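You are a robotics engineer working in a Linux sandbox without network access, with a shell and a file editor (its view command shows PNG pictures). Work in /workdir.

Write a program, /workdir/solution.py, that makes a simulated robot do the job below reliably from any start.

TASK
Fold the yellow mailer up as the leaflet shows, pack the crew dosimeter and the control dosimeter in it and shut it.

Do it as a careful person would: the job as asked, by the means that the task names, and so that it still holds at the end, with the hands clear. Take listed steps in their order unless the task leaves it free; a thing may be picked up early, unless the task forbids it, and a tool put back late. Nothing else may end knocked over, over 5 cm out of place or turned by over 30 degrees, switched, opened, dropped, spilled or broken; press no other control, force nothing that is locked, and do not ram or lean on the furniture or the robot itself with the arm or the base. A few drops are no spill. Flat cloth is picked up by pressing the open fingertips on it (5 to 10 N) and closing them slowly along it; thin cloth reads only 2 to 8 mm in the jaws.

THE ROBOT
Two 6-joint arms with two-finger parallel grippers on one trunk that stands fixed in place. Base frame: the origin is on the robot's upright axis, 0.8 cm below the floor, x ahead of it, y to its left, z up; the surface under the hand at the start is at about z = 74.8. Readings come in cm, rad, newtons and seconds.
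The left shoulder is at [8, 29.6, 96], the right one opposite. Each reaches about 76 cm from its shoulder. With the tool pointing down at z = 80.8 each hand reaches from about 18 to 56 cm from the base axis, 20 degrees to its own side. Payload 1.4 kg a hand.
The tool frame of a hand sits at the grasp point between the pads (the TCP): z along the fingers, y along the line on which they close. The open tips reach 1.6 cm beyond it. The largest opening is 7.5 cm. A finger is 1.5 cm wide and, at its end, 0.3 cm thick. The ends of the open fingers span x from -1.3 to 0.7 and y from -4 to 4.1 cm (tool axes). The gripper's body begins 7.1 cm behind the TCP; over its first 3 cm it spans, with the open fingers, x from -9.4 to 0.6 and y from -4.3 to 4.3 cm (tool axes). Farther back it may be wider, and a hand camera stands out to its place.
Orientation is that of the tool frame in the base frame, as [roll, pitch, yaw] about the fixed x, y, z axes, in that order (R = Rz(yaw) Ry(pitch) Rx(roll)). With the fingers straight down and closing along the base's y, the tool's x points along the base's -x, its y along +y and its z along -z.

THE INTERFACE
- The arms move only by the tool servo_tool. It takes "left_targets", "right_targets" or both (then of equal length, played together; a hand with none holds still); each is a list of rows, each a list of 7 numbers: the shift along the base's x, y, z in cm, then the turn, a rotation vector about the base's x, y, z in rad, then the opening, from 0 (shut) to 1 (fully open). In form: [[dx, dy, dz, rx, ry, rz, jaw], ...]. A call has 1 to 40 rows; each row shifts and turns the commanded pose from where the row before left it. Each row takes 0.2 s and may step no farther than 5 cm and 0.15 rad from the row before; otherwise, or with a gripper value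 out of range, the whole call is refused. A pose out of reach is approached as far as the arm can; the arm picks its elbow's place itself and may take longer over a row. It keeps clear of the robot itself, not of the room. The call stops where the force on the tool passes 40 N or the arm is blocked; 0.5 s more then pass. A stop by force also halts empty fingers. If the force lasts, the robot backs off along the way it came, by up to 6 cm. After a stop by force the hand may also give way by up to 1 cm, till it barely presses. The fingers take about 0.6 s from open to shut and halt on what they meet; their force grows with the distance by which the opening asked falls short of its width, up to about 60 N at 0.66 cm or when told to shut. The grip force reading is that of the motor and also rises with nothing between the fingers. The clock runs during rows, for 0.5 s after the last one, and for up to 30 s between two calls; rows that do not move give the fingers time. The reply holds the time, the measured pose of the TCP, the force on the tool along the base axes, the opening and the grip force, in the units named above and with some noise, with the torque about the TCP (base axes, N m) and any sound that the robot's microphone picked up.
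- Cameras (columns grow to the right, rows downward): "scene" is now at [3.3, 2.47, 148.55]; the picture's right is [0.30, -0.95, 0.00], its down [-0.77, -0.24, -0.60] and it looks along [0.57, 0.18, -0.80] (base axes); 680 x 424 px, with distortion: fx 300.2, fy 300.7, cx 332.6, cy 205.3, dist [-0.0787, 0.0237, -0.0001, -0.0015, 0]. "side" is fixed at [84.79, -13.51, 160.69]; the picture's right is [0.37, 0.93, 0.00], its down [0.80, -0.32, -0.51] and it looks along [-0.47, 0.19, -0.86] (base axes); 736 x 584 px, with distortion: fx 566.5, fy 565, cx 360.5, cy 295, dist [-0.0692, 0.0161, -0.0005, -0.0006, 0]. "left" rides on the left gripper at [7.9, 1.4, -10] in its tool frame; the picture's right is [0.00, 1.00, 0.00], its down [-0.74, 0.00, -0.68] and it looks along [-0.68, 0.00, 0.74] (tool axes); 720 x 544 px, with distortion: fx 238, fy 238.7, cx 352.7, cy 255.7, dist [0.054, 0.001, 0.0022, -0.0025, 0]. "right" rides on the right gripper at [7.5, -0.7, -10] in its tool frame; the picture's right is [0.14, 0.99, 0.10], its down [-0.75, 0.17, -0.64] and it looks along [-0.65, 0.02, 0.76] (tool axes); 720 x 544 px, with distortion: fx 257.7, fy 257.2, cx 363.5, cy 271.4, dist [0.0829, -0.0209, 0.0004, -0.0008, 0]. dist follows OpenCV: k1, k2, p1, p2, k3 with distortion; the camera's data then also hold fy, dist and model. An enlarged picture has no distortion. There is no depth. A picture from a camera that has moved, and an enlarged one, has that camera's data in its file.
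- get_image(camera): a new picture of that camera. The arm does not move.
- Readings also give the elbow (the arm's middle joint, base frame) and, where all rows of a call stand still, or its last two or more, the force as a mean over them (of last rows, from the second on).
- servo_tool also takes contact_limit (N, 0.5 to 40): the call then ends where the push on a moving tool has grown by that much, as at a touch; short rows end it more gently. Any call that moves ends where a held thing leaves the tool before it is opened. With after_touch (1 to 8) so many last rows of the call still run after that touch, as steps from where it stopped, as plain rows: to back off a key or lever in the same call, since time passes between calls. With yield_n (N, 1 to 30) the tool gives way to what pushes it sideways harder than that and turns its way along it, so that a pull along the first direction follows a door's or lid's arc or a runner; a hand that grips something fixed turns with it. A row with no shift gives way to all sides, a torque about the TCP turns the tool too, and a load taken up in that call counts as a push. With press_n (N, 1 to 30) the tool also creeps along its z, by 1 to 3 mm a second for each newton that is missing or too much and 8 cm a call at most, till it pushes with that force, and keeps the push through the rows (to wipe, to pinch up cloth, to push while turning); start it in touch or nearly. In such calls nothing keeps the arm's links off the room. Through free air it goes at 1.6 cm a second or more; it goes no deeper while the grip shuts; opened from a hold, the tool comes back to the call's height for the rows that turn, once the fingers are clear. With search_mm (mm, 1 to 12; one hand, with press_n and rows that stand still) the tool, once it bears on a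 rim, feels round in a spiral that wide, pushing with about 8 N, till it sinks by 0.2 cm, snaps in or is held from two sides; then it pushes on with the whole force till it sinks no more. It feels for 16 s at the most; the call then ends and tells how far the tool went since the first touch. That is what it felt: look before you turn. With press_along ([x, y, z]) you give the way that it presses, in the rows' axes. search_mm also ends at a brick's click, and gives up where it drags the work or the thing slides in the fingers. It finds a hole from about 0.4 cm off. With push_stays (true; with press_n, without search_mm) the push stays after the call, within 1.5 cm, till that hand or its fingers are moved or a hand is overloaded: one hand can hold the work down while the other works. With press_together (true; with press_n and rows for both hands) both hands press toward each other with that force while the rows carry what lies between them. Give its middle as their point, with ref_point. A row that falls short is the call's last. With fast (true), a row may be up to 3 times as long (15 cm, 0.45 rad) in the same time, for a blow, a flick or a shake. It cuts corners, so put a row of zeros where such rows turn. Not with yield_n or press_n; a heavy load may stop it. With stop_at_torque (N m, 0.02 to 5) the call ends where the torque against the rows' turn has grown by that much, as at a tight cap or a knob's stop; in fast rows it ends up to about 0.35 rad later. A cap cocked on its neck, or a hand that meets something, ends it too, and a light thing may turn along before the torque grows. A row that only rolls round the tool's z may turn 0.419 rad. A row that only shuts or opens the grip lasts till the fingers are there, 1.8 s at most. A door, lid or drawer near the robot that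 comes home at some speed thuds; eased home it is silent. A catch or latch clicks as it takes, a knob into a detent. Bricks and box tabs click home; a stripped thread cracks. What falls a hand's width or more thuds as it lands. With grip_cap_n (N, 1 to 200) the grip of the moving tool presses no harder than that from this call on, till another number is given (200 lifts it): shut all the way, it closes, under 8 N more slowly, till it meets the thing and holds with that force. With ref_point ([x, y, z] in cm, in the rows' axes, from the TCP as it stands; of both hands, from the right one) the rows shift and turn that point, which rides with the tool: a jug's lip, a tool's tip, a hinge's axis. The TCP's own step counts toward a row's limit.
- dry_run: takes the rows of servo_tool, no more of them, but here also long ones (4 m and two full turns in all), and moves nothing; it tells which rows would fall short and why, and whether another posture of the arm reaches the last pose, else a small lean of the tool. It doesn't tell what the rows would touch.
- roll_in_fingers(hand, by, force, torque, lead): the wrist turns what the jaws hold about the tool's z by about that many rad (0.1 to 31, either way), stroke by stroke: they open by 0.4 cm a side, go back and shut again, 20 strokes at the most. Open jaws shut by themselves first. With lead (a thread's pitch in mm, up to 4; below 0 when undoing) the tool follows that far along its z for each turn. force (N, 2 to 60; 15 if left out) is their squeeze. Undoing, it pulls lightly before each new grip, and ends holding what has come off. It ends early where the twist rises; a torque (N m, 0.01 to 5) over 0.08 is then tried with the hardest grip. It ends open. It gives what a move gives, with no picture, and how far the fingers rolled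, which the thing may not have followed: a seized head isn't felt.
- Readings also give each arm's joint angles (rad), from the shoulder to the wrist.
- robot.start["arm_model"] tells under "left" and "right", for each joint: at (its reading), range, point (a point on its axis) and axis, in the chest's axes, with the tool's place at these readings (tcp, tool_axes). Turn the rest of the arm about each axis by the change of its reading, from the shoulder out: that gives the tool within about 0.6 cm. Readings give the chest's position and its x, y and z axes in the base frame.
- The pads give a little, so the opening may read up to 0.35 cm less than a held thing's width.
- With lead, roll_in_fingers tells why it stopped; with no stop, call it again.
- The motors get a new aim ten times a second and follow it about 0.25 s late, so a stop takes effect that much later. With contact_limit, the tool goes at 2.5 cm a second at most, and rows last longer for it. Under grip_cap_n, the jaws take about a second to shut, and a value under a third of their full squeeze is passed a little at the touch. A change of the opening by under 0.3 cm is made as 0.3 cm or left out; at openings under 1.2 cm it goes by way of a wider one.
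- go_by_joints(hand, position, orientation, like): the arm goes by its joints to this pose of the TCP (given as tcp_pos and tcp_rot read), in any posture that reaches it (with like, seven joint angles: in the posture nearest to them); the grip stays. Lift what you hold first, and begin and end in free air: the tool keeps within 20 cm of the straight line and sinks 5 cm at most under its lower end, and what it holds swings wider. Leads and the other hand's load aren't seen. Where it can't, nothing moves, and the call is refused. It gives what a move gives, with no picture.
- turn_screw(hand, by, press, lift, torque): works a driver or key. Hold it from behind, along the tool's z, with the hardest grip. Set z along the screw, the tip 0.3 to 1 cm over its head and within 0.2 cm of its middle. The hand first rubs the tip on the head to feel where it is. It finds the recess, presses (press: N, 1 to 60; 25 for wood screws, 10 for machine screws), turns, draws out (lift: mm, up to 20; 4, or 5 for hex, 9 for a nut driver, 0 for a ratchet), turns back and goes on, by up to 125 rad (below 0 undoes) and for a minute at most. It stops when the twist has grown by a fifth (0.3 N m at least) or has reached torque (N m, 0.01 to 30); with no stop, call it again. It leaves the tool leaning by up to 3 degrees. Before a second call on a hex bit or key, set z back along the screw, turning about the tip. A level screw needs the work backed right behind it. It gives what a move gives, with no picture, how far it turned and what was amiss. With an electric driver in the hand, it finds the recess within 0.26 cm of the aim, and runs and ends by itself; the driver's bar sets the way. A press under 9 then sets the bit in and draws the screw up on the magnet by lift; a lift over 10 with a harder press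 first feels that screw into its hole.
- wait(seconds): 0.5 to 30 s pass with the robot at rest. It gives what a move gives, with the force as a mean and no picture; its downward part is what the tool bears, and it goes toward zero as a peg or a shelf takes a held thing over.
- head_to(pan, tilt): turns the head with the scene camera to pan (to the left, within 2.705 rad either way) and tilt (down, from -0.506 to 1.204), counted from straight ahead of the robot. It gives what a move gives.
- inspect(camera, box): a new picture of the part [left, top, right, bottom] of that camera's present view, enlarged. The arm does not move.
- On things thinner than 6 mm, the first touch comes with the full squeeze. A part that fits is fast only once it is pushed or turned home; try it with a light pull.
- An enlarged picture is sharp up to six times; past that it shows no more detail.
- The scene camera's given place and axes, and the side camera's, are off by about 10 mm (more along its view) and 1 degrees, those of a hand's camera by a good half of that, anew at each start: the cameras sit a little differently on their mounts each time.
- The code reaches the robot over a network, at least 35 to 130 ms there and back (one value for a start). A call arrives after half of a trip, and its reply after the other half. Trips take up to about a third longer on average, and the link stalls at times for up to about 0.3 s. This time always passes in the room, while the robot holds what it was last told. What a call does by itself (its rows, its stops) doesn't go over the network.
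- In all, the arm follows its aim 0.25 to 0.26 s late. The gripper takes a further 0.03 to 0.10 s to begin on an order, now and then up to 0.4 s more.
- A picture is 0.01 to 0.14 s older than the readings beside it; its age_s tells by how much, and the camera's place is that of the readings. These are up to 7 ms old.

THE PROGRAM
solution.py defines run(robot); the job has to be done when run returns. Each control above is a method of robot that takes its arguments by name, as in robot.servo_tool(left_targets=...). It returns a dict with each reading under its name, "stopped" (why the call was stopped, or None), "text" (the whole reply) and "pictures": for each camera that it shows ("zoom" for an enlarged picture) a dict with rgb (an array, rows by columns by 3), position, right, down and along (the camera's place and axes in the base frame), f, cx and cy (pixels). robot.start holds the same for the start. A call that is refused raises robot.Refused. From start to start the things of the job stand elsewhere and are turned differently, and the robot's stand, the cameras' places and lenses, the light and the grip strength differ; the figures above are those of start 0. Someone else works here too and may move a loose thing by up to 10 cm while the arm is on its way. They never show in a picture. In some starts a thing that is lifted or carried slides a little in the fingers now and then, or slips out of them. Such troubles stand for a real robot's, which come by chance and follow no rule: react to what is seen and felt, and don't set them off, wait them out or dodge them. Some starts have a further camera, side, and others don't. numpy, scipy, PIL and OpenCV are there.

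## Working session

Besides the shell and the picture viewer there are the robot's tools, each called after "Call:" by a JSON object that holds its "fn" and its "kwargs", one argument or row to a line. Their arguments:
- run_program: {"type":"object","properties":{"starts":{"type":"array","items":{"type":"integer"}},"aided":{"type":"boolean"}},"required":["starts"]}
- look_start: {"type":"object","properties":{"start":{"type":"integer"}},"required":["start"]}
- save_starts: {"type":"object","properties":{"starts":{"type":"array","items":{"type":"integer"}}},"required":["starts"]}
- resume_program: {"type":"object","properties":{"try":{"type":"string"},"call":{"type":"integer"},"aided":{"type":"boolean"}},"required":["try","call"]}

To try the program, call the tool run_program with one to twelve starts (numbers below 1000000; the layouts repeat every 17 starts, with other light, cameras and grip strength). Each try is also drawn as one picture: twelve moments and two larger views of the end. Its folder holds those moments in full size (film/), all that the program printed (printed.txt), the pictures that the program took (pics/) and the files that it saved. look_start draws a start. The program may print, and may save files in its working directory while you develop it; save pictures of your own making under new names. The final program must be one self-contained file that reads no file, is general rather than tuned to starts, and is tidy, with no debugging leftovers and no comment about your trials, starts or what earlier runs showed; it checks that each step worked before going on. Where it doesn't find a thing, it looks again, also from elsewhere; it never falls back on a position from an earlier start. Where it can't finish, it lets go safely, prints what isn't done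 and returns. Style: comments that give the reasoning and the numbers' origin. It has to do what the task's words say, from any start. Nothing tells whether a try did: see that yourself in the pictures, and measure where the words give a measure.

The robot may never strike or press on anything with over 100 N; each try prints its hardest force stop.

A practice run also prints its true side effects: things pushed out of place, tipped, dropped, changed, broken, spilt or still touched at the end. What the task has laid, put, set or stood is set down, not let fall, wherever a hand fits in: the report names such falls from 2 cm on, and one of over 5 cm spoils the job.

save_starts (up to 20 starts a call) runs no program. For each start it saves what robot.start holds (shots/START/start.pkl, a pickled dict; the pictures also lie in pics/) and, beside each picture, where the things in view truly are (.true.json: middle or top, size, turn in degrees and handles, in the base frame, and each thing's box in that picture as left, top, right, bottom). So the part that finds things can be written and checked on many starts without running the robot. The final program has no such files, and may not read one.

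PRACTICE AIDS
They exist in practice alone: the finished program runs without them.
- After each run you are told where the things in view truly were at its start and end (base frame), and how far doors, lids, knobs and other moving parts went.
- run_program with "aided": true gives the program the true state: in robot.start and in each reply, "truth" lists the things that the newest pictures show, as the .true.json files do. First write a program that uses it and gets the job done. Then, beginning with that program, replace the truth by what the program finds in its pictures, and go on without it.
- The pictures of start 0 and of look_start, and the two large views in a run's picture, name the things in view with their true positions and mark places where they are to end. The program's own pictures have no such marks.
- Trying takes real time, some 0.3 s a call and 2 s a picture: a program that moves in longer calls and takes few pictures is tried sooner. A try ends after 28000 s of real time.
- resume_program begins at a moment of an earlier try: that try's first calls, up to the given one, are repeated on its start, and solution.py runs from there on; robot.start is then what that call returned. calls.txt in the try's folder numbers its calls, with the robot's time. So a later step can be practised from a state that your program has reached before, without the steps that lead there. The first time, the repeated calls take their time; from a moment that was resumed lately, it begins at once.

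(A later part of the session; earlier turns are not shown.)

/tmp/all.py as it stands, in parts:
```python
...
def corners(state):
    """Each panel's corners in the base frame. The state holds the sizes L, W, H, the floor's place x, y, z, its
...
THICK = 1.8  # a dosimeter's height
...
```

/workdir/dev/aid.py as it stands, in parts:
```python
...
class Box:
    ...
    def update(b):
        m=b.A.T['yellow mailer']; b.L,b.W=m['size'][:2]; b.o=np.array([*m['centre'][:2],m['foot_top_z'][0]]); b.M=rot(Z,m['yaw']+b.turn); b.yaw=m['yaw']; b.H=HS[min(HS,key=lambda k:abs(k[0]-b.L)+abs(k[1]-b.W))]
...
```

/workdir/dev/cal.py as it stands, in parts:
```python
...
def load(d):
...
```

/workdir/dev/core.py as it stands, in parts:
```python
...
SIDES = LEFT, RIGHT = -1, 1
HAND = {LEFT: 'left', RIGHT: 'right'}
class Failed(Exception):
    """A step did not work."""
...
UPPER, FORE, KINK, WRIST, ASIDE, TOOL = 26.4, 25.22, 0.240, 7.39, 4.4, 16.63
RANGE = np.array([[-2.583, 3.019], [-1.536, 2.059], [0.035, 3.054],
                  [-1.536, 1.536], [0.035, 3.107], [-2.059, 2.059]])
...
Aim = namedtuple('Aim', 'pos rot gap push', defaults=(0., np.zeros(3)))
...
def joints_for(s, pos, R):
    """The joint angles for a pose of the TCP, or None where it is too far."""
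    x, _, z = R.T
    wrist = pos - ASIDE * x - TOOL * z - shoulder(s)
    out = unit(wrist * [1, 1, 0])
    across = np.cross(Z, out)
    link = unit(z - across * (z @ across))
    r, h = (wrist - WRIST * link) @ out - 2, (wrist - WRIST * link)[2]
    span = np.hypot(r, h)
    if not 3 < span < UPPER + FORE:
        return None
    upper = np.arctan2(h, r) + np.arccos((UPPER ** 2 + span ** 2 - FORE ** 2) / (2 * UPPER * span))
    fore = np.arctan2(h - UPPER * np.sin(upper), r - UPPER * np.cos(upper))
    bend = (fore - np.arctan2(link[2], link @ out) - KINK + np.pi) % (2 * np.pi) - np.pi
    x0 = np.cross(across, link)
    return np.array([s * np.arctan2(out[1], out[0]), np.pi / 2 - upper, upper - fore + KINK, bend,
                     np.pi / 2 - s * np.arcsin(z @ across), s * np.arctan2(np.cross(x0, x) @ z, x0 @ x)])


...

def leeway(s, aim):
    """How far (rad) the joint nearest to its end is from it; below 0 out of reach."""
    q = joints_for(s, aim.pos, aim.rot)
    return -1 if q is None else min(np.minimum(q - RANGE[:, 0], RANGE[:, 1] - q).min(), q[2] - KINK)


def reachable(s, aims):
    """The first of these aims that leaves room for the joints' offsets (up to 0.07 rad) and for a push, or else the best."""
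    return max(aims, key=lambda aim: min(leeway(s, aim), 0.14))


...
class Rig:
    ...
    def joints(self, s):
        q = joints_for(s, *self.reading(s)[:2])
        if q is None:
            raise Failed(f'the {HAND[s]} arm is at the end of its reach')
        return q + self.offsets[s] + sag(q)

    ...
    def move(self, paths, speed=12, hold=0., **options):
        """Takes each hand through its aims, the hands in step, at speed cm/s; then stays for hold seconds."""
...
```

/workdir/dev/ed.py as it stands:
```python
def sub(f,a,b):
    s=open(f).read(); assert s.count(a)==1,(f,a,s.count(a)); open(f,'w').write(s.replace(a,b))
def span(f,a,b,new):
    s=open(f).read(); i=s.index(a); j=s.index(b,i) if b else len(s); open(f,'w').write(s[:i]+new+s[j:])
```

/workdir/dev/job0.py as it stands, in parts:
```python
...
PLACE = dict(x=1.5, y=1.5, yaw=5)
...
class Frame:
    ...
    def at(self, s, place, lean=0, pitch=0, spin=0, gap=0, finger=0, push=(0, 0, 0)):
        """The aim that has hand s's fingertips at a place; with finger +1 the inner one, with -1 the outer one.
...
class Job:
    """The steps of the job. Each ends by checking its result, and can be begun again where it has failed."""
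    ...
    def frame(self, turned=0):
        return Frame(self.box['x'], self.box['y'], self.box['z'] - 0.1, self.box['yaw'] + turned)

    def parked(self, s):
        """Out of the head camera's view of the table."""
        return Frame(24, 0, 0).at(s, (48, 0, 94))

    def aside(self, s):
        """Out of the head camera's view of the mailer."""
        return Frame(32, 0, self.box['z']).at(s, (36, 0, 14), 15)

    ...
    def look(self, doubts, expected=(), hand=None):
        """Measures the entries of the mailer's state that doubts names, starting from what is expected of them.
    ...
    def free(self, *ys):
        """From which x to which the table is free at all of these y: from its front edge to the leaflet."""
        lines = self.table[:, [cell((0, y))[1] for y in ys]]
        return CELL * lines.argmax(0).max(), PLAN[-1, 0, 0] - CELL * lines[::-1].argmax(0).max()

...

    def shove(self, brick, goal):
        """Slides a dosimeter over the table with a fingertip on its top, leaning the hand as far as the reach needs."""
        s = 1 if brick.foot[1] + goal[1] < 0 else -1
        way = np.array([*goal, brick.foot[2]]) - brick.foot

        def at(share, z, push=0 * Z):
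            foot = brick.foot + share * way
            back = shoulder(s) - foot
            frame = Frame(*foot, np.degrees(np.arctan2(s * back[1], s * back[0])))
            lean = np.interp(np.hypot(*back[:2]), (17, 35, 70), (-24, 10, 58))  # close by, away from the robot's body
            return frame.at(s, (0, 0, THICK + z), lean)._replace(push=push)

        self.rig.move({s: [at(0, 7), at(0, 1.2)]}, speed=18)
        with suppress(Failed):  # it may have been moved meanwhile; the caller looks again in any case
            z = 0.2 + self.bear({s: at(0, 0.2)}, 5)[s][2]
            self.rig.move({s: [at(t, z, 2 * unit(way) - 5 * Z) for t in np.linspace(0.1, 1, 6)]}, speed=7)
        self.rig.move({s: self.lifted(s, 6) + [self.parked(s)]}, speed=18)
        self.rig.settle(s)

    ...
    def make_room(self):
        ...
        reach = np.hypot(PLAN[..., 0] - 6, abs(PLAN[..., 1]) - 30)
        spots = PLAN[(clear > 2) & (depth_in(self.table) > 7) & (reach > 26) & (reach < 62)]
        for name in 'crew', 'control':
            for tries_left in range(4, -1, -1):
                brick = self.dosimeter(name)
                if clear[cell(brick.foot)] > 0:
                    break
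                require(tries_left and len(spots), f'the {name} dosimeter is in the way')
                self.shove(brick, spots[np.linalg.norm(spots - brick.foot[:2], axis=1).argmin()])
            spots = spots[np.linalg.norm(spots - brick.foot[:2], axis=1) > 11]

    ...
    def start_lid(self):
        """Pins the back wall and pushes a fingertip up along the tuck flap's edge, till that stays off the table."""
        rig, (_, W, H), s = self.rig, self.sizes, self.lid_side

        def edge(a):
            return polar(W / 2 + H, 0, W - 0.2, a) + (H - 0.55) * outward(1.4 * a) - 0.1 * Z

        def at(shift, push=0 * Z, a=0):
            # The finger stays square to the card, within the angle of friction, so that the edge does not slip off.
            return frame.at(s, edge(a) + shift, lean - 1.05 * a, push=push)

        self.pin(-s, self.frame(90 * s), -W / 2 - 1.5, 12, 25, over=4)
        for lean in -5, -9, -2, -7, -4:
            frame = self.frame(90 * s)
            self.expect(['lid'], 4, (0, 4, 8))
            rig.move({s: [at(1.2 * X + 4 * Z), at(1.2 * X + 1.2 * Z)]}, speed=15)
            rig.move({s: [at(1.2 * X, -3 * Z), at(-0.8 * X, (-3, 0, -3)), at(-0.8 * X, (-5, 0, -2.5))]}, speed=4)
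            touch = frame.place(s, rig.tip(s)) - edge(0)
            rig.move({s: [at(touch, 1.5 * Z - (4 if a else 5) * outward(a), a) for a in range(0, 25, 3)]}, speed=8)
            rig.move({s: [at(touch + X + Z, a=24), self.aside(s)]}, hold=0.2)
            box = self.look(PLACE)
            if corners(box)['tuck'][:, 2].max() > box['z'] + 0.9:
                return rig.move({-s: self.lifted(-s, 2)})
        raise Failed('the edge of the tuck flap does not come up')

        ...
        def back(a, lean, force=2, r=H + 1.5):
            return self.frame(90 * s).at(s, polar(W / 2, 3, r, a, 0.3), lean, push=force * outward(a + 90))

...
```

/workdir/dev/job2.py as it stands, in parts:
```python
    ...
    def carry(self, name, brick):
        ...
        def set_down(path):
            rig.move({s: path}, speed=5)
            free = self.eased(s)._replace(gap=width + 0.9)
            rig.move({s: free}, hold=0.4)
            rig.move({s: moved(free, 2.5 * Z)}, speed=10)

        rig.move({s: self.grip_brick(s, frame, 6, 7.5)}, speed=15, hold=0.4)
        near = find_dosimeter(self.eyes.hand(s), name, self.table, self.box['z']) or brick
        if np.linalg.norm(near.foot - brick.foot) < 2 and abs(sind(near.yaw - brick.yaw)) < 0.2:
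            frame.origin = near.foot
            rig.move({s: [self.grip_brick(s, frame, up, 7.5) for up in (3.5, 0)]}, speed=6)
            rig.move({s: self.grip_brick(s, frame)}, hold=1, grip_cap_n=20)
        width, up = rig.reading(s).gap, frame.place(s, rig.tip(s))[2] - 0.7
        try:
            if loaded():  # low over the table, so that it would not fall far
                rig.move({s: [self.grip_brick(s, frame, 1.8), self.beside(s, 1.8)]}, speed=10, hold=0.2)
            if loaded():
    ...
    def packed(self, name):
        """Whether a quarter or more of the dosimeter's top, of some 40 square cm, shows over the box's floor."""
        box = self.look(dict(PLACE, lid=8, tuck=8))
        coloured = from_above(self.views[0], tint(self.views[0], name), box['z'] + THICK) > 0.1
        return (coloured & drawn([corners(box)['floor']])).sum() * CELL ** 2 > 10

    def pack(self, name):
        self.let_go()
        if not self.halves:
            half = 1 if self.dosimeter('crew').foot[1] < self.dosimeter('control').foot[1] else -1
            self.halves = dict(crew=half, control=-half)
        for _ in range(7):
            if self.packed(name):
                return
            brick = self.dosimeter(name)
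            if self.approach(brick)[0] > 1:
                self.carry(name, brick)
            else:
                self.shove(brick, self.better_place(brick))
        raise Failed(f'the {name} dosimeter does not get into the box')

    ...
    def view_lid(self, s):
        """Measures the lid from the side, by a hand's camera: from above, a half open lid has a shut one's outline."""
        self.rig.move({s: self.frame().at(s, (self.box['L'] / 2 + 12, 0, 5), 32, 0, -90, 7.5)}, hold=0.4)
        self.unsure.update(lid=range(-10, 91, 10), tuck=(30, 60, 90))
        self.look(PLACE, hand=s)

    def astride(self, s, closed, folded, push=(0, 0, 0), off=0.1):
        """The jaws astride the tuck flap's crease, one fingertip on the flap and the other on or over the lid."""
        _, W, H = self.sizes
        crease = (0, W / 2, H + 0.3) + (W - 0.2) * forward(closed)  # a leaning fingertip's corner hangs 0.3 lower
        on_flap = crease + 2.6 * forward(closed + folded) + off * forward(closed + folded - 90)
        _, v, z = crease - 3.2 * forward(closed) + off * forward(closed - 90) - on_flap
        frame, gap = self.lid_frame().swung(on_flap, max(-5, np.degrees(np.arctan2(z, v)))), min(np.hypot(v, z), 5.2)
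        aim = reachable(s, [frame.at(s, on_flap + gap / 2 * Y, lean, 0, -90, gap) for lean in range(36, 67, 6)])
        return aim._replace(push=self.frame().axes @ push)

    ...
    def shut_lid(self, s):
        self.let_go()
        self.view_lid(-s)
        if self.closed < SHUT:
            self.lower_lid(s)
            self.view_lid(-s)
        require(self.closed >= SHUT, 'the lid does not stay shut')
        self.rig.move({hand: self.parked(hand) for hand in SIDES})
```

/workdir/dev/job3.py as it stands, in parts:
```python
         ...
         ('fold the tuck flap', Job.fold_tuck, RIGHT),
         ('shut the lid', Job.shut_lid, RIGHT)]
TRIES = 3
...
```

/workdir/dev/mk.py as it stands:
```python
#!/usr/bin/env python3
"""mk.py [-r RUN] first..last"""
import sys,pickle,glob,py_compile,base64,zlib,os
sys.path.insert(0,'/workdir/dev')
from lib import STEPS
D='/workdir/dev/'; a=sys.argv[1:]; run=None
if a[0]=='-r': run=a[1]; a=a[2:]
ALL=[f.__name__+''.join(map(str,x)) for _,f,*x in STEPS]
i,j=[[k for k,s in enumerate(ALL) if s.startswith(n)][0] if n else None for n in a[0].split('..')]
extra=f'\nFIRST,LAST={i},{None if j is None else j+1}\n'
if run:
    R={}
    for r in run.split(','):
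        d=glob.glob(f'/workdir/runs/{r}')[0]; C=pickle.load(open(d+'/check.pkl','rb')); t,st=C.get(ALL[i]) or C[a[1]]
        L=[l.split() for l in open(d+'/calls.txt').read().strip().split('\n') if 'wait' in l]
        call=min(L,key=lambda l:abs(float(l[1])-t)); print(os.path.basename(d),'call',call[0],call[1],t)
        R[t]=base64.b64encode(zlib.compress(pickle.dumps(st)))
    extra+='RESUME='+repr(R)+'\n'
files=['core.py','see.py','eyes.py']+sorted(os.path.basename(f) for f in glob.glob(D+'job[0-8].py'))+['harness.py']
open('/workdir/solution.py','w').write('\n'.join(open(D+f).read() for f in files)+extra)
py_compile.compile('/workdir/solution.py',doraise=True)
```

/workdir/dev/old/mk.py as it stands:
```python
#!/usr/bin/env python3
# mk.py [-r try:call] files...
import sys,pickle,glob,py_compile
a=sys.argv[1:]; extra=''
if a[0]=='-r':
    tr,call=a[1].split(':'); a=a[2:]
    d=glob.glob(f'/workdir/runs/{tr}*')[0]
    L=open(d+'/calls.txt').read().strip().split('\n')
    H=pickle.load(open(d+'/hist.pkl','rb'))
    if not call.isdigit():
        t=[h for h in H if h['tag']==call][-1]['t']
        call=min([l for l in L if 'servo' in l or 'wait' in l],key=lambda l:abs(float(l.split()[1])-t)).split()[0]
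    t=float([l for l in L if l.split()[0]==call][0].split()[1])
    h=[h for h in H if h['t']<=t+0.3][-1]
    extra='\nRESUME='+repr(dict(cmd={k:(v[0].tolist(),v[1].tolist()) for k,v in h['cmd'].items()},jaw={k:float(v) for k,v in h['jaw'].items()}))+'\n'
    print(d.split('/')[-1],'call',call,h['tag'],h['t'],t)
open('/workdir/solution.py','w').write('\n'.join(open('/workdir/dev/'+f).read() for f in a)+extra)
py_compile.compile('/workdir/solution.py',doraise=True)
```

View /tmp/a.png

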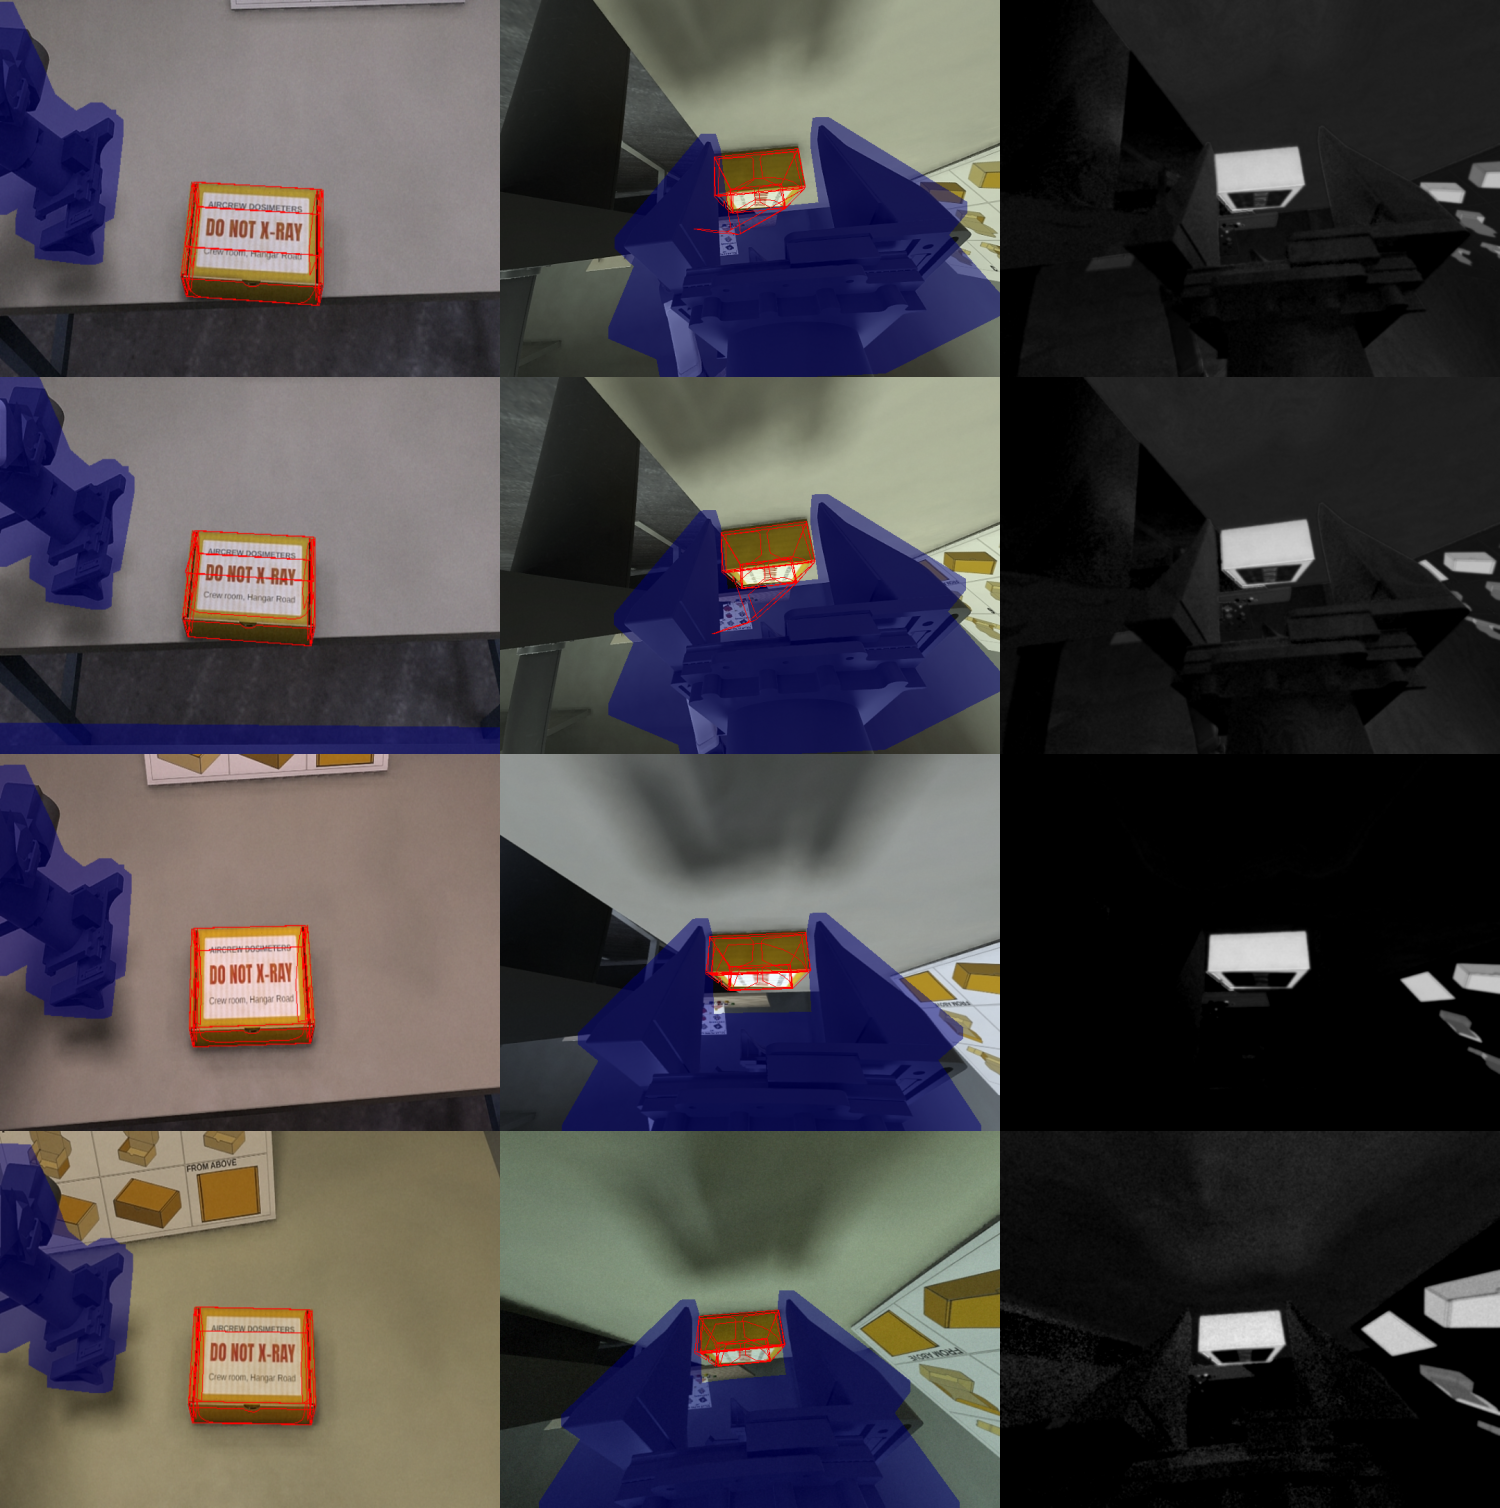

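```bash
cd /workdir/dev && cat > e.py <<'E'
from ed import *
# reach
sub('core.py','''"""The joint angles for a pose of the TCP, or None where it is too far."""''','''"""The joint angles for a pose of the TCP; where that is too far, those of the arm stretched toward it."""''')
sub('core.py',"""    span = np.hypot(r, h)
    if not 3 < span < UPPER + FORE:
        return None
    upper = np.arctan2(h, r) + np.arccos((UPPER ** 2 + span ** 2 - FORE ** 2) / (2 * UPPER * span))
    fore = np.arctan2(h - UPPER * np.sin(upper), r - UPPER * np.cos(upper))
""","""    span = np.clip(np.hypot(r, h), 3, UPPER + FORE - 1e-6)
    upper = np.arctan2(h, r) + np.arccos((UPPER ** 2 + span ** 2 - FORE ** 2) / (2 * UPPER * span))
    fore = np.arctan2(h, r) - np.arccos((FORE ** 2 + span ** 2 - UPPER ** 2) / (2 * FORE * span))
""")
span('core.py',"def leeway","def reachable",'''def leeway(s, aim):
    """How far (rad) the joint nearest to its end is from it. Each cm that the arm could still stretch counts as 0.1."""
    q = joints_for(s, aim.pos, aim.rot)
    return min(np.minimum(q - RANGE[:, 0], RANGE[:, 1] - q).min(), 0.65 * (q[2] - KINK) ** 2)


''')
sub('core.py',"""        if q is None:
            raise Failed(f'the {HAND[s]} arm is at the end of its reach')
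""","")
sub('core.py',"""        if q is None:
            raise Failed(f'a place is out of the {HAND[s]} hand\\'s reach')
""","")
sub('job2.py',"near.foot - brick.foot) < 2 and","near.foot - brick.foot) < 3 and")
sub('job2.py',"box['z'] + THICK) > 0.1","box['z'] + THICK) > 0.04")
# start_lid
sub('job0.py',"lean - 1.05 * a, push","max(lean - 1.05 * a, -32), push")
sub('job0.py',"for lean in -5, -9, -2, -7, -4:","for lean, top in (-5, 27), (-8, 31), (-2, 35), (-6, 35):")
sub('job0.py',"for a in range(0, 25, 3)]}, speed=8)","for a in np.linspace(0, top, 10)]}, speed=8)")
sub('job0.py',"a=24)","a=top)")
# shove by its top
sub('job0.py','''    def shove(self, brick, goal):
        """Slides a dosimeter over the table with a fingertip on its top, leaning the hand as far as the reach needs."""
        s = 1 if brick.foot[1] + goal[1] < 0 else -1
        way = np.array([*goal, brick.foot[2]]) - brick.foot
''','''    def shove(self, start, goal, height=THICK):
        """Slides a thing over the table with a fingertip on its top, leaning the hand as far as the reach needs."""
        s = RIGHT if start[1] + goal[1] < 0 else LEFT
        way = np.array([*goal, start[2]]) - start
''')
sub('job0.py',"foot = brick.foot + share * way","foot = start + share * way")
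sub('job0.py',"(0, 0, THICK + z), lean)","(0, 0, height + z), lean)")
sub('job0.py',"self.shove(brick, spots","self.shove(brick.foot, spots")
sub('job2.py',"self.shove(brick, self","self.shove(brick.foot, self")
# lid view
span('job2.py',"        self.rig.move({s: self.frame().at(s, (self.box['L'] / 2 + 12","    def astride",'''        self.rig.move({s: self.frame().at(s, (self.box['L'] / 2 + 12, 0, 9), 50, 0, -90, 7.5)}, hold=0.4)
        for _ in range(2):  # the angles are tried anew once the place is known
            self.unsure.update(lid=range(-10, 91, 10), tuck=(30, 60, 90))
            self.look(PLACE, hand=s)

''')
sub('job2.py',"""        self.rig.move({hand: self.parked(hand) for hand in SIDES})
""",'''
    def leave(self):
        """Shutting draws the box toward the robot, so near the table's edge it is slid back."""
        self.rig.move({s: [self.aside(s), self.parked(s)] for s in SIDES})
        for _ in range(3):
            box = self.look(PLACE)
            room = min(x - self.free(y)[0] for x, y, _ in corners(box)['floor'])
            if room > 1:
                return
            self.shove(self.frame().origin, (box['x'] + 3 - room, box['y']), box['H'] + 0.2)
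        raise Failed('the box is at the edge of the table')
''')
sub('job3.py',"Job.shut_lid, RIGHT)]","Job.shut_lid, RIGHT),\n         ('leave the box safe on the table', Job.leave)]")
E
python3 e.py && cat > q.py <<'E'
from lib import *
# leeway of all aims in the last runs, by step
W={}
for d in glob.glob('/workdir/runs/08[12]*'):
    for h in pickle.load(open(d+'/hist.pkl','rb')):
        for s,a in h['aim'].items():
            a=Aim(*a[1:]); q=joints_for(s,a.pos,a.rot); k=h['tag'].split(':')[0]
            W.setdefault(k,[]).append((np.minimum(q - RANGE[:, 0], RANGE[:, 1] - q).min(),.65*(q[2]-KINK)**2))
print({k:tuple(np.round(np.min(v,0),2).tolist()) for k,v in W.items()})
j=Job.__new__(Job)
for x in (36,40,45):
    j.box=dict(x=x,y=0,z=74,yaw=-90); print(leeway(-1,j.frame().at(-1,(21,0,9),50,0,-90,7.5)))
E
python3 q.py
```

```text
{'survey': (0.31, 1.7), 'sight': (0.23, 0.24), 'shove': (0.31, 0.66), 'bear': (0.31, 0.65), 'slide': (0.41, 0.85), 'pin': (0.41, 0.88), 'start_lid': (0.31, 0.68), 'raise_back': (0.19, 0.24), 'pinch': (0.31, 0.68), 'take_wall': (0.44, 0.91), 'fold_walls': (0.08, 0.27), 'turn_round': (0.12, 1.45), 'take_front': (0.31, 1.66), 'fold_back_ear': (0.55, 1.76), 'fold_front_ear': (0.41, 1.68), 'withdraw': (0.31, 0.04), 'raise_side': (0.41, 1.68), 'lean_lid': (0.41, 0.6), 'curl_flap': (0.46, 2.07), 'seat_tabs': (0.41, 1.65), 'carry': (0.29, 0.04), 'set_down': (0.31, 1.36), 'take_lid': (0.31, 1.22), 'fold_wing': (0.4, 0.96), 'steer': (0.35, 0.84), 'fold_tuck': (0.3, 0.68), 'view_lid': (0.43, 1.7), 'lower_lid': (0.19, 0.07), 'shut_lid': (0.31, 1.7), 'fold_ears': (0.43, 1.5), 'dosimeter': (0.31, 1.68), 'move': (0.9, 0.84)}
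0.3778487232910721
0.3907441960538729
0.4031744804493287
```

```bash
cd /workdir/dev && python3 mk.py ..
```

```text
(no output)
```

Call:
{"fn": "run_program", "kwargs": {
  "starts": [64,65,66,67,68,69,72,73,74,75,76,79],
  "aided": true
}}

```text
start 64: the program ran to its end; ended at 769 s after 381 calls; force stops 0; side effects: none; picture: runs/085_start64/film.png
truly, at the start (base frame, cm): yellow mailer middle [39.2, -14.1, 75.0], turned -97.0 degrees; crew dosimeter middle [53.0, -32.5, 75.8], turned -120.0 degrees; yellow mailer inside top [39.6, -14.1, 75.1], turned -97.0 degrees; control dosimeter middle [36.0, 25.2, 75.8], turned -134.0 degrees; yellow mailer right inner wall middle [36.9, -31.0, 75.0], turned to 0.0 degrees (shut 90.0, open 0.0); yellow mailer right wall top middle [37.3, -28.1, 75.0], turned to 0.0 degrees (shut 90.0, open 0.0); yellow mailer right outer wall middle [37.7, -25.3, 75.0], turned to 0.0 degrees (shut 90.0, open 0.0); yellow mailer right front ear middle [29.0, -24.0, 75.0], turned to -0.0 degrees (shut 90.0, open 0.0); yellow mailer right back ear middle [46.4, -26.3, 75.0], turned to 0.0 degrees (shut 90.0, open 0.0); yellow mailer left front ear middle [31.9, -1.9, 75.0], turned to -0.0 degrees (shut 90.0, open 0.0); yellow mailer left inner wall middle [41.4, 2.8, 75.0], turned to 0.0 degrees (shut 90.0, open 0.0); yellow mailer left wall top middle [41.0, 0.0, 75.0], turned to 0.0 degrees (shut 90.0, open 0.0); yellow mailer front wall middle [30.4, -12.9, 75.0], turned to 0.0 degrees (shut 90.0, open 0.0); yellow mailer left outer wall middle [40.6, -2.8, 75.0], turned to 0.0 degrees (shut 90.0, open 0.0); yellow mailer back wall middle [48.0, -15.2, 75.0], turned to -0.0 degrees (shut 90.0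, open 0.0); yellow mailer right lid wing middle [55.7, -26.1, 75.0], turned to 0.0 degrees (shut 90.0, open 0.0)
truly, at the end (base frame, cm): yellow mailer middle [38.8, -1.3, 75.0], turned -90.0 degrees; crew dosimeter middle [38.8, -4.3, 76.0], turned 179.0 degrees; yellow mailer inside top [39.3, -1.3, 75.1], turned -90.0 degrees; control dosimeter middle [39.3, 1.4, 76.0], turned 180.0 degrees; yellow mailer left wall top middle [38.9, 7.2, 80.3], turned to 89.4 degrees (shut 90.0, open 0.0); yellow mailer left front ear middle [35.3, 7.2, 77.6], turned to 89.5 degrees (shut 90.0, open 0.0); yellow mailer left outer wall middle [38.9, 7.4, 77.7], turned to 89.5 degrees (shut 90.0, open 0.0); yellow mailer left inner wall middle [38.9, 6.9, 77.7], turned to 90.4 degrees (shut 90.0, open 0.0); yellow mailer left lid wing middle [38.7, 6.5, 78.1], turned to 92.6 degrees (shut 90.0, open 0.0)
truly, parts that move: yellow mailer right inner wall turns from 90 (shut) to 0 (open) degrees: 0 at the start, 0 to 99.4 on the way, 90.9 at the end; yellow mailer right wall top turns from 90 (shut) to 0 (open) degrees: 0 at the start, -0.6 to 103.5 on the way, 88.3 at the end; yellow mailer right outer wall turns from 90 (shut) to 0 (open) degrees: 0 at the start, 0 to 90.5 on the way, 89.5 at the end; yellow mailer right front ear turns from 90 (shut) to 0 (open) degrees: -0 at the start, -0 to 163.8 on the way, 89.5 at the end; yellow mailer right back ear turns from 90 (shut) to 0 (open) degrees: 0 at the start, -9.8 to 146.8 on the way, 89.6 at the end; yellow mailer left front ear turns from 90 (shut) to 0 (open) degrees: -0 at the start, -0.1 to 160.5 on the way, 89.5 at the end; yellow mailer left inner wall turns from 90 (shut) to 0 (open) degrees: 0 at the start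, 0 to 113.7 on the way, 90.4 at the end; yellow mailer left wall top turns from 90 (shut) to 0 (open) degrees: 0 at the start, 0 to 102.9 on the way, 89.4 at the end
DONE [38.8 -1.3 75.0] -90/0 lfe=90 lO=90 lT=89 lI=90 lW=93 []

start 65: the program ran to its end; ended at 757 s after 384 calls; force stops 0; side effects: none; picture: runs/085_start65/film.png
truly, at the start (base frame, cm): yellow mailer middle [43.7, -9.5, 73.9], turned -57.0 degrees; crew dosimeter middle [67.0, -20.6, 74.6], turned -28.0 degrees; yellow mailer inside top [44.1, -9.3, 74.0], turned -57.0 degrees; control dosimeter middle [37.9, 23.4, 74.6], turned -160.0 degrees; yellow mailer front wall middle [36.5, -14.3, 73.9], turned to 0.0 degrees (shut 90.0, open 0.0); yellow mailer right front ear middle [42.7, -23.6, 73.9], turned to -0.0 degrees (shut 90.0, open 0.0); yellow mailer left front ear middle [30.4, -4.8, 73.9], turned to -0.0 degrees (shut 90.0, open 0.0); yellow mailer right outer wall middle [50.2, -19.3, 73.9], turned to -0.0 degrees (shut 90.0, open 0.0); yellow mailer right wall top middle [51.8, -21.8, 73.9], turned to 0.0 degrees (shut 90.0, open 0.0); yellow mailer left outer wall middle [37.3, 0.3, 73.9], turned to -0.0 degrees (shut 90.0, open 0.0); yellow mailer right inner wall middle [53.5, -24.3, 73.9], turned to 0.0 degrees (shut 90.0, open 0.0); yellow mailer back wall middle [51.1, -4.7, 73.9], turned to -0.0 degrees (shut 90.0, open 0.0); yellow mailer left wall top middle [35.7, 2.8, 73.9], turned to 0.0 degrees (shut 90.0, open 0.0); yellow mailer right back ear middle [57.1, -14.2, 73.9], turned to 0.0 degrees (shut 90.0, open 0.0); yellow mailer left inner wall middle [34.0, 5.3, 73.9], turned to 0.0 degrees (shut 90.0, open 0.0); yellow mailer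 left back ear middle [44.8, 4.6, 73.9], turned to 0.0 degrees (shut 90.0, open 0.0)
truly, at the end (base frame, cm): yellow mailer middle [37.8, 1.4, 73.9], turned -83.0 degrees; crew dosimeter middle [37.1, -2.1, 74.8], turned 7.0 degrees; yellow mailer inside top [38.2, 1.4, 74.0], turned -83.0 degrees; control dosimeter middle [36.8, 4.0, 74.8], turned -173.0 degrees; yellow mailer left wall top middle [36.8, 10.0, 79.5], turned to 88.0 degrees (shut 90.0, open 0.0); yellow mailer left front ear middle [33.4, 9.6, 76.5], turned to 89.5 degrees (shut 90.0, open 0.0); yellow mailer right front ear middle [35.5, -7.6, 76.5], turned to 89.5 degrees (shut 90.0, open 0.0); yellow mailer right wall top middle [38.8, -7.2, 79.5], turned to 87.5 degrees (shut 90.0, open 0.0); yellow mailer left outer wall middle [36.7, 10.2, 76.7], turned to 89.5 degrees (shut 90.0, open 0.0)
truly, parts that move: yellow mailer front wall turns from 90 (shut) to 0 (open) degrees: 0 at the start, 0 to 120.7 on the way, 89.4 at the end; yellow mailer right front ear turns from 90 (shut) to 0 (open) degrees: -0 at the start, -0 to 157.9 on the way, 89.5 at the end; yellow mailer left front ear turns from 90 (shut) to 0 (open) degrees: -0 at the start, -0 to 164.4 on the way, 89.5 at the end; yellow mailer right outer wall turns from 90 (shut) to 0 (open) degrees: -0 at the start, -0 to 90.5 on the way, 89.5 at the end; yellow mailer right wall top turns from 90 (shut) to 0 (open) degrees: 0 at the start, 0 to 103.2 on the way, 87.5 at the end; yellow mailer left outer wall turns from 90 (shut) to 0 (open) degrees: -0 at the start, -2.1 to 90.5 on the way, 89.5 at the end; yellow mailer right inner wall turns from 90 (shut) to 0 (open) degrees: 0 at the start, 0 to 117.3 on the way, 92.4 at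 the end; yellow mailer back wall turns from 90 (shut) to 0 (open) degrees: -0 at the start, -0.1 to 145.1 on the way, 90.5 at the end
DONE [37.8 1.4 73.9] -83/0 lfe=90 lO=90 lT=88 rfe=90 rT=88 []

start 66: the program ran to its end; ended at 702 s after 354 calls; force stops 0; side effects: none; picture: runs/085_start66/film.png
truly, at the start (base frame, cm): yellow mailer middle [52.3, -7.7, 74.0], turned 119.0 degrees; crew dosimeter middle [38.6, -32.8, 74.8], turned 124.0 degrees; yellow mailer inside top [52.0, -7.9, 74.1], turned 119.0 degrees; control dosimeter middle [65.8, 23.3, 74.8], turned -32.0 degrees; yellow mailer tuck flap middle [31.2, -19.3, 74.0], turned to -0.0 degrees (shut 90.0, open 0.0); yellow mailer lid middle [38.0, -15.6, 74.0], turned to -0.0 degrees (shut 90.0, open 0.0); yellow mailer left lid wing middle [42.4, -24.1, 74.0], turned to 0.0 degrees (shut 90.0, open 0.0); yellow mailer right lid wing middle [33.2, -7.2, 74.0], turned to 0.0 degrees (shut 90.0, open 0.0); yellow mailer back wall middle [45.1, -11.7, 74.0], turned to -0.0 degrees (shut 90.0, open 0.0); yellow mailer left back ear middle [50.4, -21.0, 74.0], turned to 0.0 degrees (shut 90.0, open 0.0); yellow mailer right back ear middle [40.0, -2.2, 74.0], turned to 0.0 degrees (shut 90.0, open 0.0); yellow mailer left outer wall middle [57.7, -17.5, 74.0], turned to -0.0 degrees (shut 90.0, open 0.0); yellow mailer left wall top middle [59.0, -20.0, 74.0], turned to 0.0 degrees (shut 90.0, open 0.0); yellow mailer left inner wall middle [60.3, -22.4, 74.0], turned to 0.0 degrees (shut 90.0, open 0.0); yellow mailer right outer wall middle [46.9, 2.1, 74.0], turned to -0.0 degrees (shut 90.0, open 0.0); yellow mailer right wall top middle [45.6, 4.5, 74.0], turned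 to 0.0 degrees (shut 90.0, open 0.0)
truly, at the end (base frame, cm): yellow mailer middle [37.6, -0.2, 74.0], turned -92.0 degrees; crew dosimeter middle [36.7, -2.9, 75.0], turned 179.0 degrees; yellow mailer inside top [38.0, -0.2, 74.1], turned -92.0 degrees; control dosimeter middle [37.3, 2.7, 75.0], turned -2.0 degrees; yellow mailer left wall top middle [37.9, 8.1, 79.2], turned to 86.9 degrees (shut 90.0, open 0.0); yellow mailer left front ear middle [34.7, 8.2, 76.5], turned to 89.5 degrees (shut 90.0, open 0.0); yellow mailer right wall top middle [37.4, -8.6, 79.2], turned to 87.5 degrees (shut 90.0, open 0.0)
truly, parts that move: yellow mailer tuck flap turns from 90 (shut) to 0 (open) degrees: -0 at the start, -18.9 to 127.1 on the way, 88.8 at the end; yellow mailer lid turns from 90 (shut) to 0 (open) degrees: -0 at the start, -37.9 to 90.8 on the way, 90.8 at the end; yellow mailer left lid wing turns from 90 (shut) to 0 (open) degrees: 0 at the start, 0 to 157.1 on the way, 93.6 at the end; yellow mailer right lid wing turns from 90 (shut) to 0 (open) degrees: 0 at the start, 0 to 156.2 on the way, 92.9 at the end; yellow mailer back wall turns from 90 (shut) to 0 (open) degrees: -0 at the start, -0.1 to 146 on the way, 91.4 at the end; yellow mailer left back ear turns from 90 (shut) to 0 (open) degrees: 0 at the start, -11.5 to 145.1 on the way, 89.5 at the end; yellow mailer right back ear turns from 90 (shut) to 0 (open) degrees: 0 at the start, -11.5 to 147.4 on the way, 89.5 at the end; yellow mailer left outer wall turns from 90 (shut) to 0 (open) degrees: -0 at the start, -0 to 90.5 on the way, 89.5 at the end
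DONE [37.6 -0.2 74.0] -92/0 lfe=90 lT=87 rT=88 []

start 67: the program ran to its end; ended at 783 s after 399 calls; force stops 0; side effects: none; picture: runs/085_start67/film.png
truly, at the start (base frame, cm): yellow mailer middle [46.5, -12.4, 73.5], turned -72.0 degrees; crew dosimeter middle [57.0, 13.3, 74.3], turned 167.0 degrees; yellow mailer inside top [46.9, -12.2, 73.6], turned -72.0 degrees; control dosimeter middle [61.3, -36.4, 74.3], turned 0.0 degrees; yellow mailer right front ear middle [41.9, -26.0, 73.5], turned to -0.0 degrees (shut 90.0, open 0.0)
truly, at the end (base frame, cm): yellow mailer middle [42.1, 0.0, 73.5], turned -94.0 degrees; crew dosimeter middle [42.3, 2.9, 74.5], turned 177.0 degrees; yellow mailer inside top [42.5, -0.1, 73.6], turned -94.0 degrees; control dosimeter middle [41.8, -3.1, 74.5], turned -5.0 degrees; yellow mailer left wall top middle [42.7, 8.9, 79.2], turned to 87.3 degrees (shut 90.0, open 0.0); yellow mailer left front ear middle [39.3, 9.1, 76.2], turned to 89.5 degrees (shut 90.0, open 0.0); yellow mailer right wall top middle [41.5, -9.0, 79.2], turned to 90.5 degrees (shut 90.0, open 0.0); yellow mailer right front ear middle [38.2, -8.8, 76.2], turned to 89.5 degrees (shut 90.0, open 0.0); yellow mailer left outer wall middle [42.7, 9.2, 76.3], turned to 89.6 degrees (shut 90.0, open 0.0); yellow mailer right outer wall middle [41.5, -9.2, 76.3], turned to 89.6 degrees (shut 90.0, open 0.0); yellow mailer left inner wall middle [42.6, 8.7, 76.4], turned to 92.5 degrees (shut 90.0, open 0.0); yellow mailer left lid wing middle [42.5, 8.2, 76.8], turned to 93.2 degrees (shut 90.0, open 0.0); yellow mailer right inner wall middle [41.5, -8.8, 76.4], turned to 89.5 degrees (shut 90.0, open 0.0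); yellow mailer right lid wing middle [41.5, -8.3, 76.8], turned to 93.2 degrees (shut 90.0, open 0.0); yellow mailer right back ear middle [44.8, -9.2, 76.1], turned to 89.5 degrees (shut 90.0, open 0.0); yellow mailer left back ear middle [45.9, 8.7, 76.1], turned to 89.5 degrees (shut 90.0, open 0.0)
truly, parts that move: yellow mailer right front ear turns from 90 (shut) to 0 (open) degrees: -0 at the start, -0 to 160.1 on the way, 89.5 at the end; yellow mailer right inner wall turns from 90 (shut) to 0 (open) degrees: 0 at the start, 0 to 114.6 on the way, 89.5 at the end; yellow mailer right wall top turns from 90 (shut) to 0 (open) degrees: 0 at the start, 0 to 102.5 on the way, 90.5 at the end; yellow mailer right outer wall turns from 90 (shut) to 0 (open) degrees: 0 at the start, 0 to 90.5 on the way, 89.6 at the end; yellow mailer front wall turns from 90 (shut) to 0 (open) degrees: 0 at the start, -0.8 to 112.7 on the way, 89.4 at the end; yellow mailer left inner wall turns from 90 (shut) to 0 (open) degrees: 0 at the start, 0 to 119 on the way, 92.5 at the end; yellow mailer left wall top turns from 90 (shut) to 0 (open) degrees: 0 at the start, -0.1 to 103 on the way, 87.3 at the end; yellow mailer left outer wall turns from 90 (shut) to 0 (open) degrees: -0 at the start, -2 to 90.4 on the way, 89.6 at the end
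FAILED [42.1 0.0 73.5] -94/0 lfe=90 lbe=90 lO=90 lT=87 lI=92 lW=93 rfe=90 rbe=90 rO=90 rT=90 rI=90 rW=93 ['leave: the mailer does not look as it should', 'leave: the mailer does not look as it should', 'leave: the mailer does not look as it should']

start 68: the program ran to its end; ended at 734 s after 365 calls; force stops 0; side effects: none; picture: runs/085_start68/film.png
truly, at the start (base frame, cm): yellow mailer middle [38.9, 10.6, 74.9], turned -24.0 degrees; crew dosimeter middle [29.8, 34.0, 75.7], turned -125.0 degrees; yellow mailer inside top [39.1, 11.0, 75.0], turned -24.0 degrees; control dosimeter middle [36.5, -17.2, 75.7], turned 42.0 degrees; yellow mailer front wall middle [35.5, 3.0, 74.9], turned to 0.0 degrees (shut 90.0, open 0.0); yellow mailer right front ear middle [46.3, -1.7, 74.9], turned to -0.0 degrees (shut 90.0, open 0.0); yellow mailer left back ear middle [31.5, 22.9, 74.9], turned to 0.0 degrees (shut 90.0, open 0.0); yellow mailer left front ear middle [24.8, 7.9, 74.9], turned to -0.0 degrees (shut 90.0, open 0.0); yellow mailer left lid wing middle [36.2, 30.3, 74.9], turned to 0.0 degrees (shut 90.0, open 0.0); yellow mailer left wall top middle [25.5, 16.6, 74.9], turned to 0.0 degrees (shut 90.0, open 0.0); yellow mailer left outer wall middle [28.0, 15.5, 74.9], turned to -0.0 degrees (shut 90.0, open 0.0); yellow mailer left inner wall middle [23.1, 17.7, 74.9], turned to 0.0 degrees (shut 90.0, open 0.0); yellow mailer right outer wall middle [49.8, 5.8, 74.9], turned to 0.0 degrees (shut 90.0, open 0.0); yellow mailer back wall middle [42.3, 18.3, 74.9], turned to -0.0 degrees (shut 90.0, open 0.0); yellow mailer right wall top middle [52.3, 4.7, 74.9], turned to 0.0 degrees (shut 90.0, open 0.0); yellow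 mailer lid middle [45.7, 25.8, 74.9], turned to -0.0 degrees (shut 90.0, open 0.0)
truly, at the end (base frame, cm): yellow mailer middle [38.2, 0.7, 74.9], turned -87.0 degrees; crew dosimeter middle [37.8, 3.4, 75.9], turned -179.0 degrees; yellow mailer inside top [38.6, 0.7, 75.0], turned -87.0 degrees; control dosimeter middle [38.2, -2.1, 75.9], turned 4.0 degrees; yellow mailer left wall top middle [37.7, 9.9, 79.8], turned to 88.1 degrees (shut 90.0, open 0.0); yellow mailer left front ear middle [34.3, 9.7, 77.2], turned to 89.5 degrees (shut 90.0, open 0.0); yellow mailer right front ear middle [35.4, -8.7, 77.2], turned to 89.5 degrees (shut 90.0, open 0.0); yellow mailer right wall top middle [38.8, -8.5, 79.8], turned to 87.1 degrees (shut 90.0, open 0.0); yellow mailer left outer wall middle [37.7, 10.1, 77.4], turned to 89.5 degrees (shut 90.0, open 0.0); yellow mailer left inner wall middle [37.7, 9.6, 77.4], turned to 91.7 degrees (shut 90.0, open 0.0); yellow mailer left lid wing middle [37.6, 9.2, 77.8], turned to 91.4 degrees (shut 90.0, open 0.0); yellow mailer right outer wall middle [38.8, -8.7, 77.4], turned to 89.5 degrees (shut 90.0, open 0.0); yellow mailer right inner wall middle [38.7, -8.3, 77.4], turned to 92.8 degrees (shut 90.0, open 0.0)
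truly, parts that move: yellow mailer front wall turns from 90 (shut) to 0 (open) degrees: 0 at the start, 0 to 112.6 on the way, 89.1 at the end; yellow mailer right front ear turns from 90 (shut) to 0 (open) degrees: -0 at the start, -0 to 164.4 on the way, 89.5 at the end; yellow mailer left back ear turns from 90 (shut) to 0 (open) degrees: 0 at the start, -1 to 156.7 on the way, 89.5 at the end; yellow mailer left front ear turns from 90 (shut) to 0 (open) degrees: -0 at the start, -0 to 160.7 on the way, 89.5 at the end; yellow mailer left lid wing turns from 90 (shut) to 0 (open) degrees: 0 at the start, -0.3 to 153.4 on the way, 91.4 at the end; yellow mailer left wall top turns from 90 (shut) to 0 (open) degrees: 0 at the start, -0.4 to 103.2 on the way, 88.1 at the end; yellow mailer left outer wall turns from 90 (shut) to 0 (open) degrees: -0 at the start, -0 to 90.6 on the way, 89.5 at the end; yellow mailer left inner wall turns from 90 (shut) to 0 (open) degrees: 0 at the start, -0.1 to 107.7 on the way, 91.7 at the end
DONE [38.2 0.7 74.9] -87/0 lfe=90 lO=90 lT=88 lI=92 lW=91 rfe=90 rO=90 rT=87 rI=93 []

start 69: the program ran to its end; ended at 732 s after 363 calls; force stops 0; side effects: none; picture: runs/085_start69/film.png
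truly, at the start (base frame, cm): yellow mailer middle [34.0, 6.8, 74.6], turned 158.0 degrees; crew dosimeter middle [48.6, 28.5, 75.5], turned -20.0 degrees; yellow mailer inside top [33.8, 6.4, 74.7], turned 158.0 degrees; control dosimeter middle [38.6, -32.6, 75.5], turned -73.0 degrees; yellow mailer lid middle [27.6, -9.3, 74.6], turned to -0.0 degrees (shut 90.0, open 0.0); yellow mailer left lid wing middle [36.0, -12.9, 74.6], turned to 0.0 degrees (shut 90.0, open 0.0); yellow mailer front wall middle [37.1, 14.8, 74.6], turned to 0.0 degrees (shut 90.0, open 0.0); yellow mailer back wall middle [30.7, -1.3, 74.6], turned to -0.0 degrees (shut 90.0, open 0.0); yellow mailer right front ear middle [27.6, 18.5, 74.6], turned to -0.0 degrees (shut 90.0, open 0.0); yellow mailer left back ear middle [40.3, -5.0, 74.6], turned to 0.0 degrees (shut 90.0, open 0.0); yellow mailer tuck flap middle [24.5, -17.0, 74.6], turned to -0.0 degrees (shut 90.0, open 0.0); yellow mailer right lid wing middle [19.0, -6.2, 74.6], turned to 0.0 degrees (shut 90.0, open 0.0); yellow mailer right outer wall middle [24.1, 10.7, 74.6], turned to -0.0 degrees (shut 90.0, open 0.0); yellow mailer left front ear middle [46.6, 10.9, 74.6], turned to -0.0 degrees (shut 90.0, open 0.0); yellow mailer right back ear middle [21.3, 2.6, 74.6], turned to 0.0 degrees (shut 90.0, open 0.0); yellow mailer right wall top middle [21.3, 11.8, 74.6], turned to -0.0 degrees (shut 90.0, open 0.0)
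truly, at the end (base frame, cm): yellow mailer middle [36.3, 5.4, 74.6], turned -91.0 degrees; crew dosimeter middle [35.7, 8.8, 75.7], turned -2.0 degrees; yellow mailer inside top [36.7, 5.4, 74.7], turned -91.0 degrees; control dosimeter middle [35.0, 2.7, 75.7], turned -1.0 degrees; yellow mailer left wall top middle [36.3, 13.1, 80.2], turned to 88.0 degrees (shut 90.0, open 0.0); yellow mailer left front ear middle [33.0, 13.1, 77.3], turned to 89.5 degrees (shut 90.0, open 0.0); yellow mailer left outer wall middle [36.3, 13.3, 77.4], turned to 89.5 degrees (shut 90.0, open 0.0); yellow mailer left inner wall middle [36.3, 12.8, 77.5], turned to 91.8 degrees (shut 90.0, open 0.0); yellow mailer left lid wing middle [36.2, 12.3, 77.9], turned to 94.0 degrees (shut 90.0, open 0.0); yellow mailer left back ear middle [39.6, 13.0, 77.2], turned to 89.5 degrees (shut 90.0, open 0.0)
truly, parts that move: yellow mailer lid turns from 90 (shut) to 0 (open) degrees: -0 at the start, -34.4 to 91.4 on the way, 91.4 at the end; yellow mailer left lid wing turns from 90 (shut) to 0 (open) degrees: 0 at the start, -1 to 158 on the way, 94 at the end; yellow mailer front wall turns from 90 (shut) to 0 (open) degrees: 0 at the start, 0 to 120.9 on the way, 89.4 at the end; yellow mailer back wall turns from 90 (shut) to 0 (open) degrees: -0 at the start, -0 to 146.3 on the way, 90.6 at the end; yellow mailer right front ear turns from 90 (shut) to 0 (open) degrees: -0 at the start, -0 to 164.1 on the way, 89.5 at the end; yellow mailer left back ear turns from 90 (shut) to 0 (open) degrees: 0 at the start, -11.9 to 151.2 on the way, 89.5 at the end; yellow mailer tuck flap turns from 90 (shut) to 0 (open) degrees: -0 at the start, -18.1 to 129.4 on the way, 88.1 at the end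; yellow mailer right lid wing turns from 90 (shut) to 0 (open) degrees: 0 at the start, 0 to 164.9 on the way, 97.4 at the end
DONE [36.3 5.4 74.6] -91/0 lfe=90 lbe=90 lO=90 lT=88 lI=92 lW=94 []

start 72: the program ran to its end; ended at 689 s after 351 calls; force stops 0; side effects: none; picture: runs/085_start72/film.png
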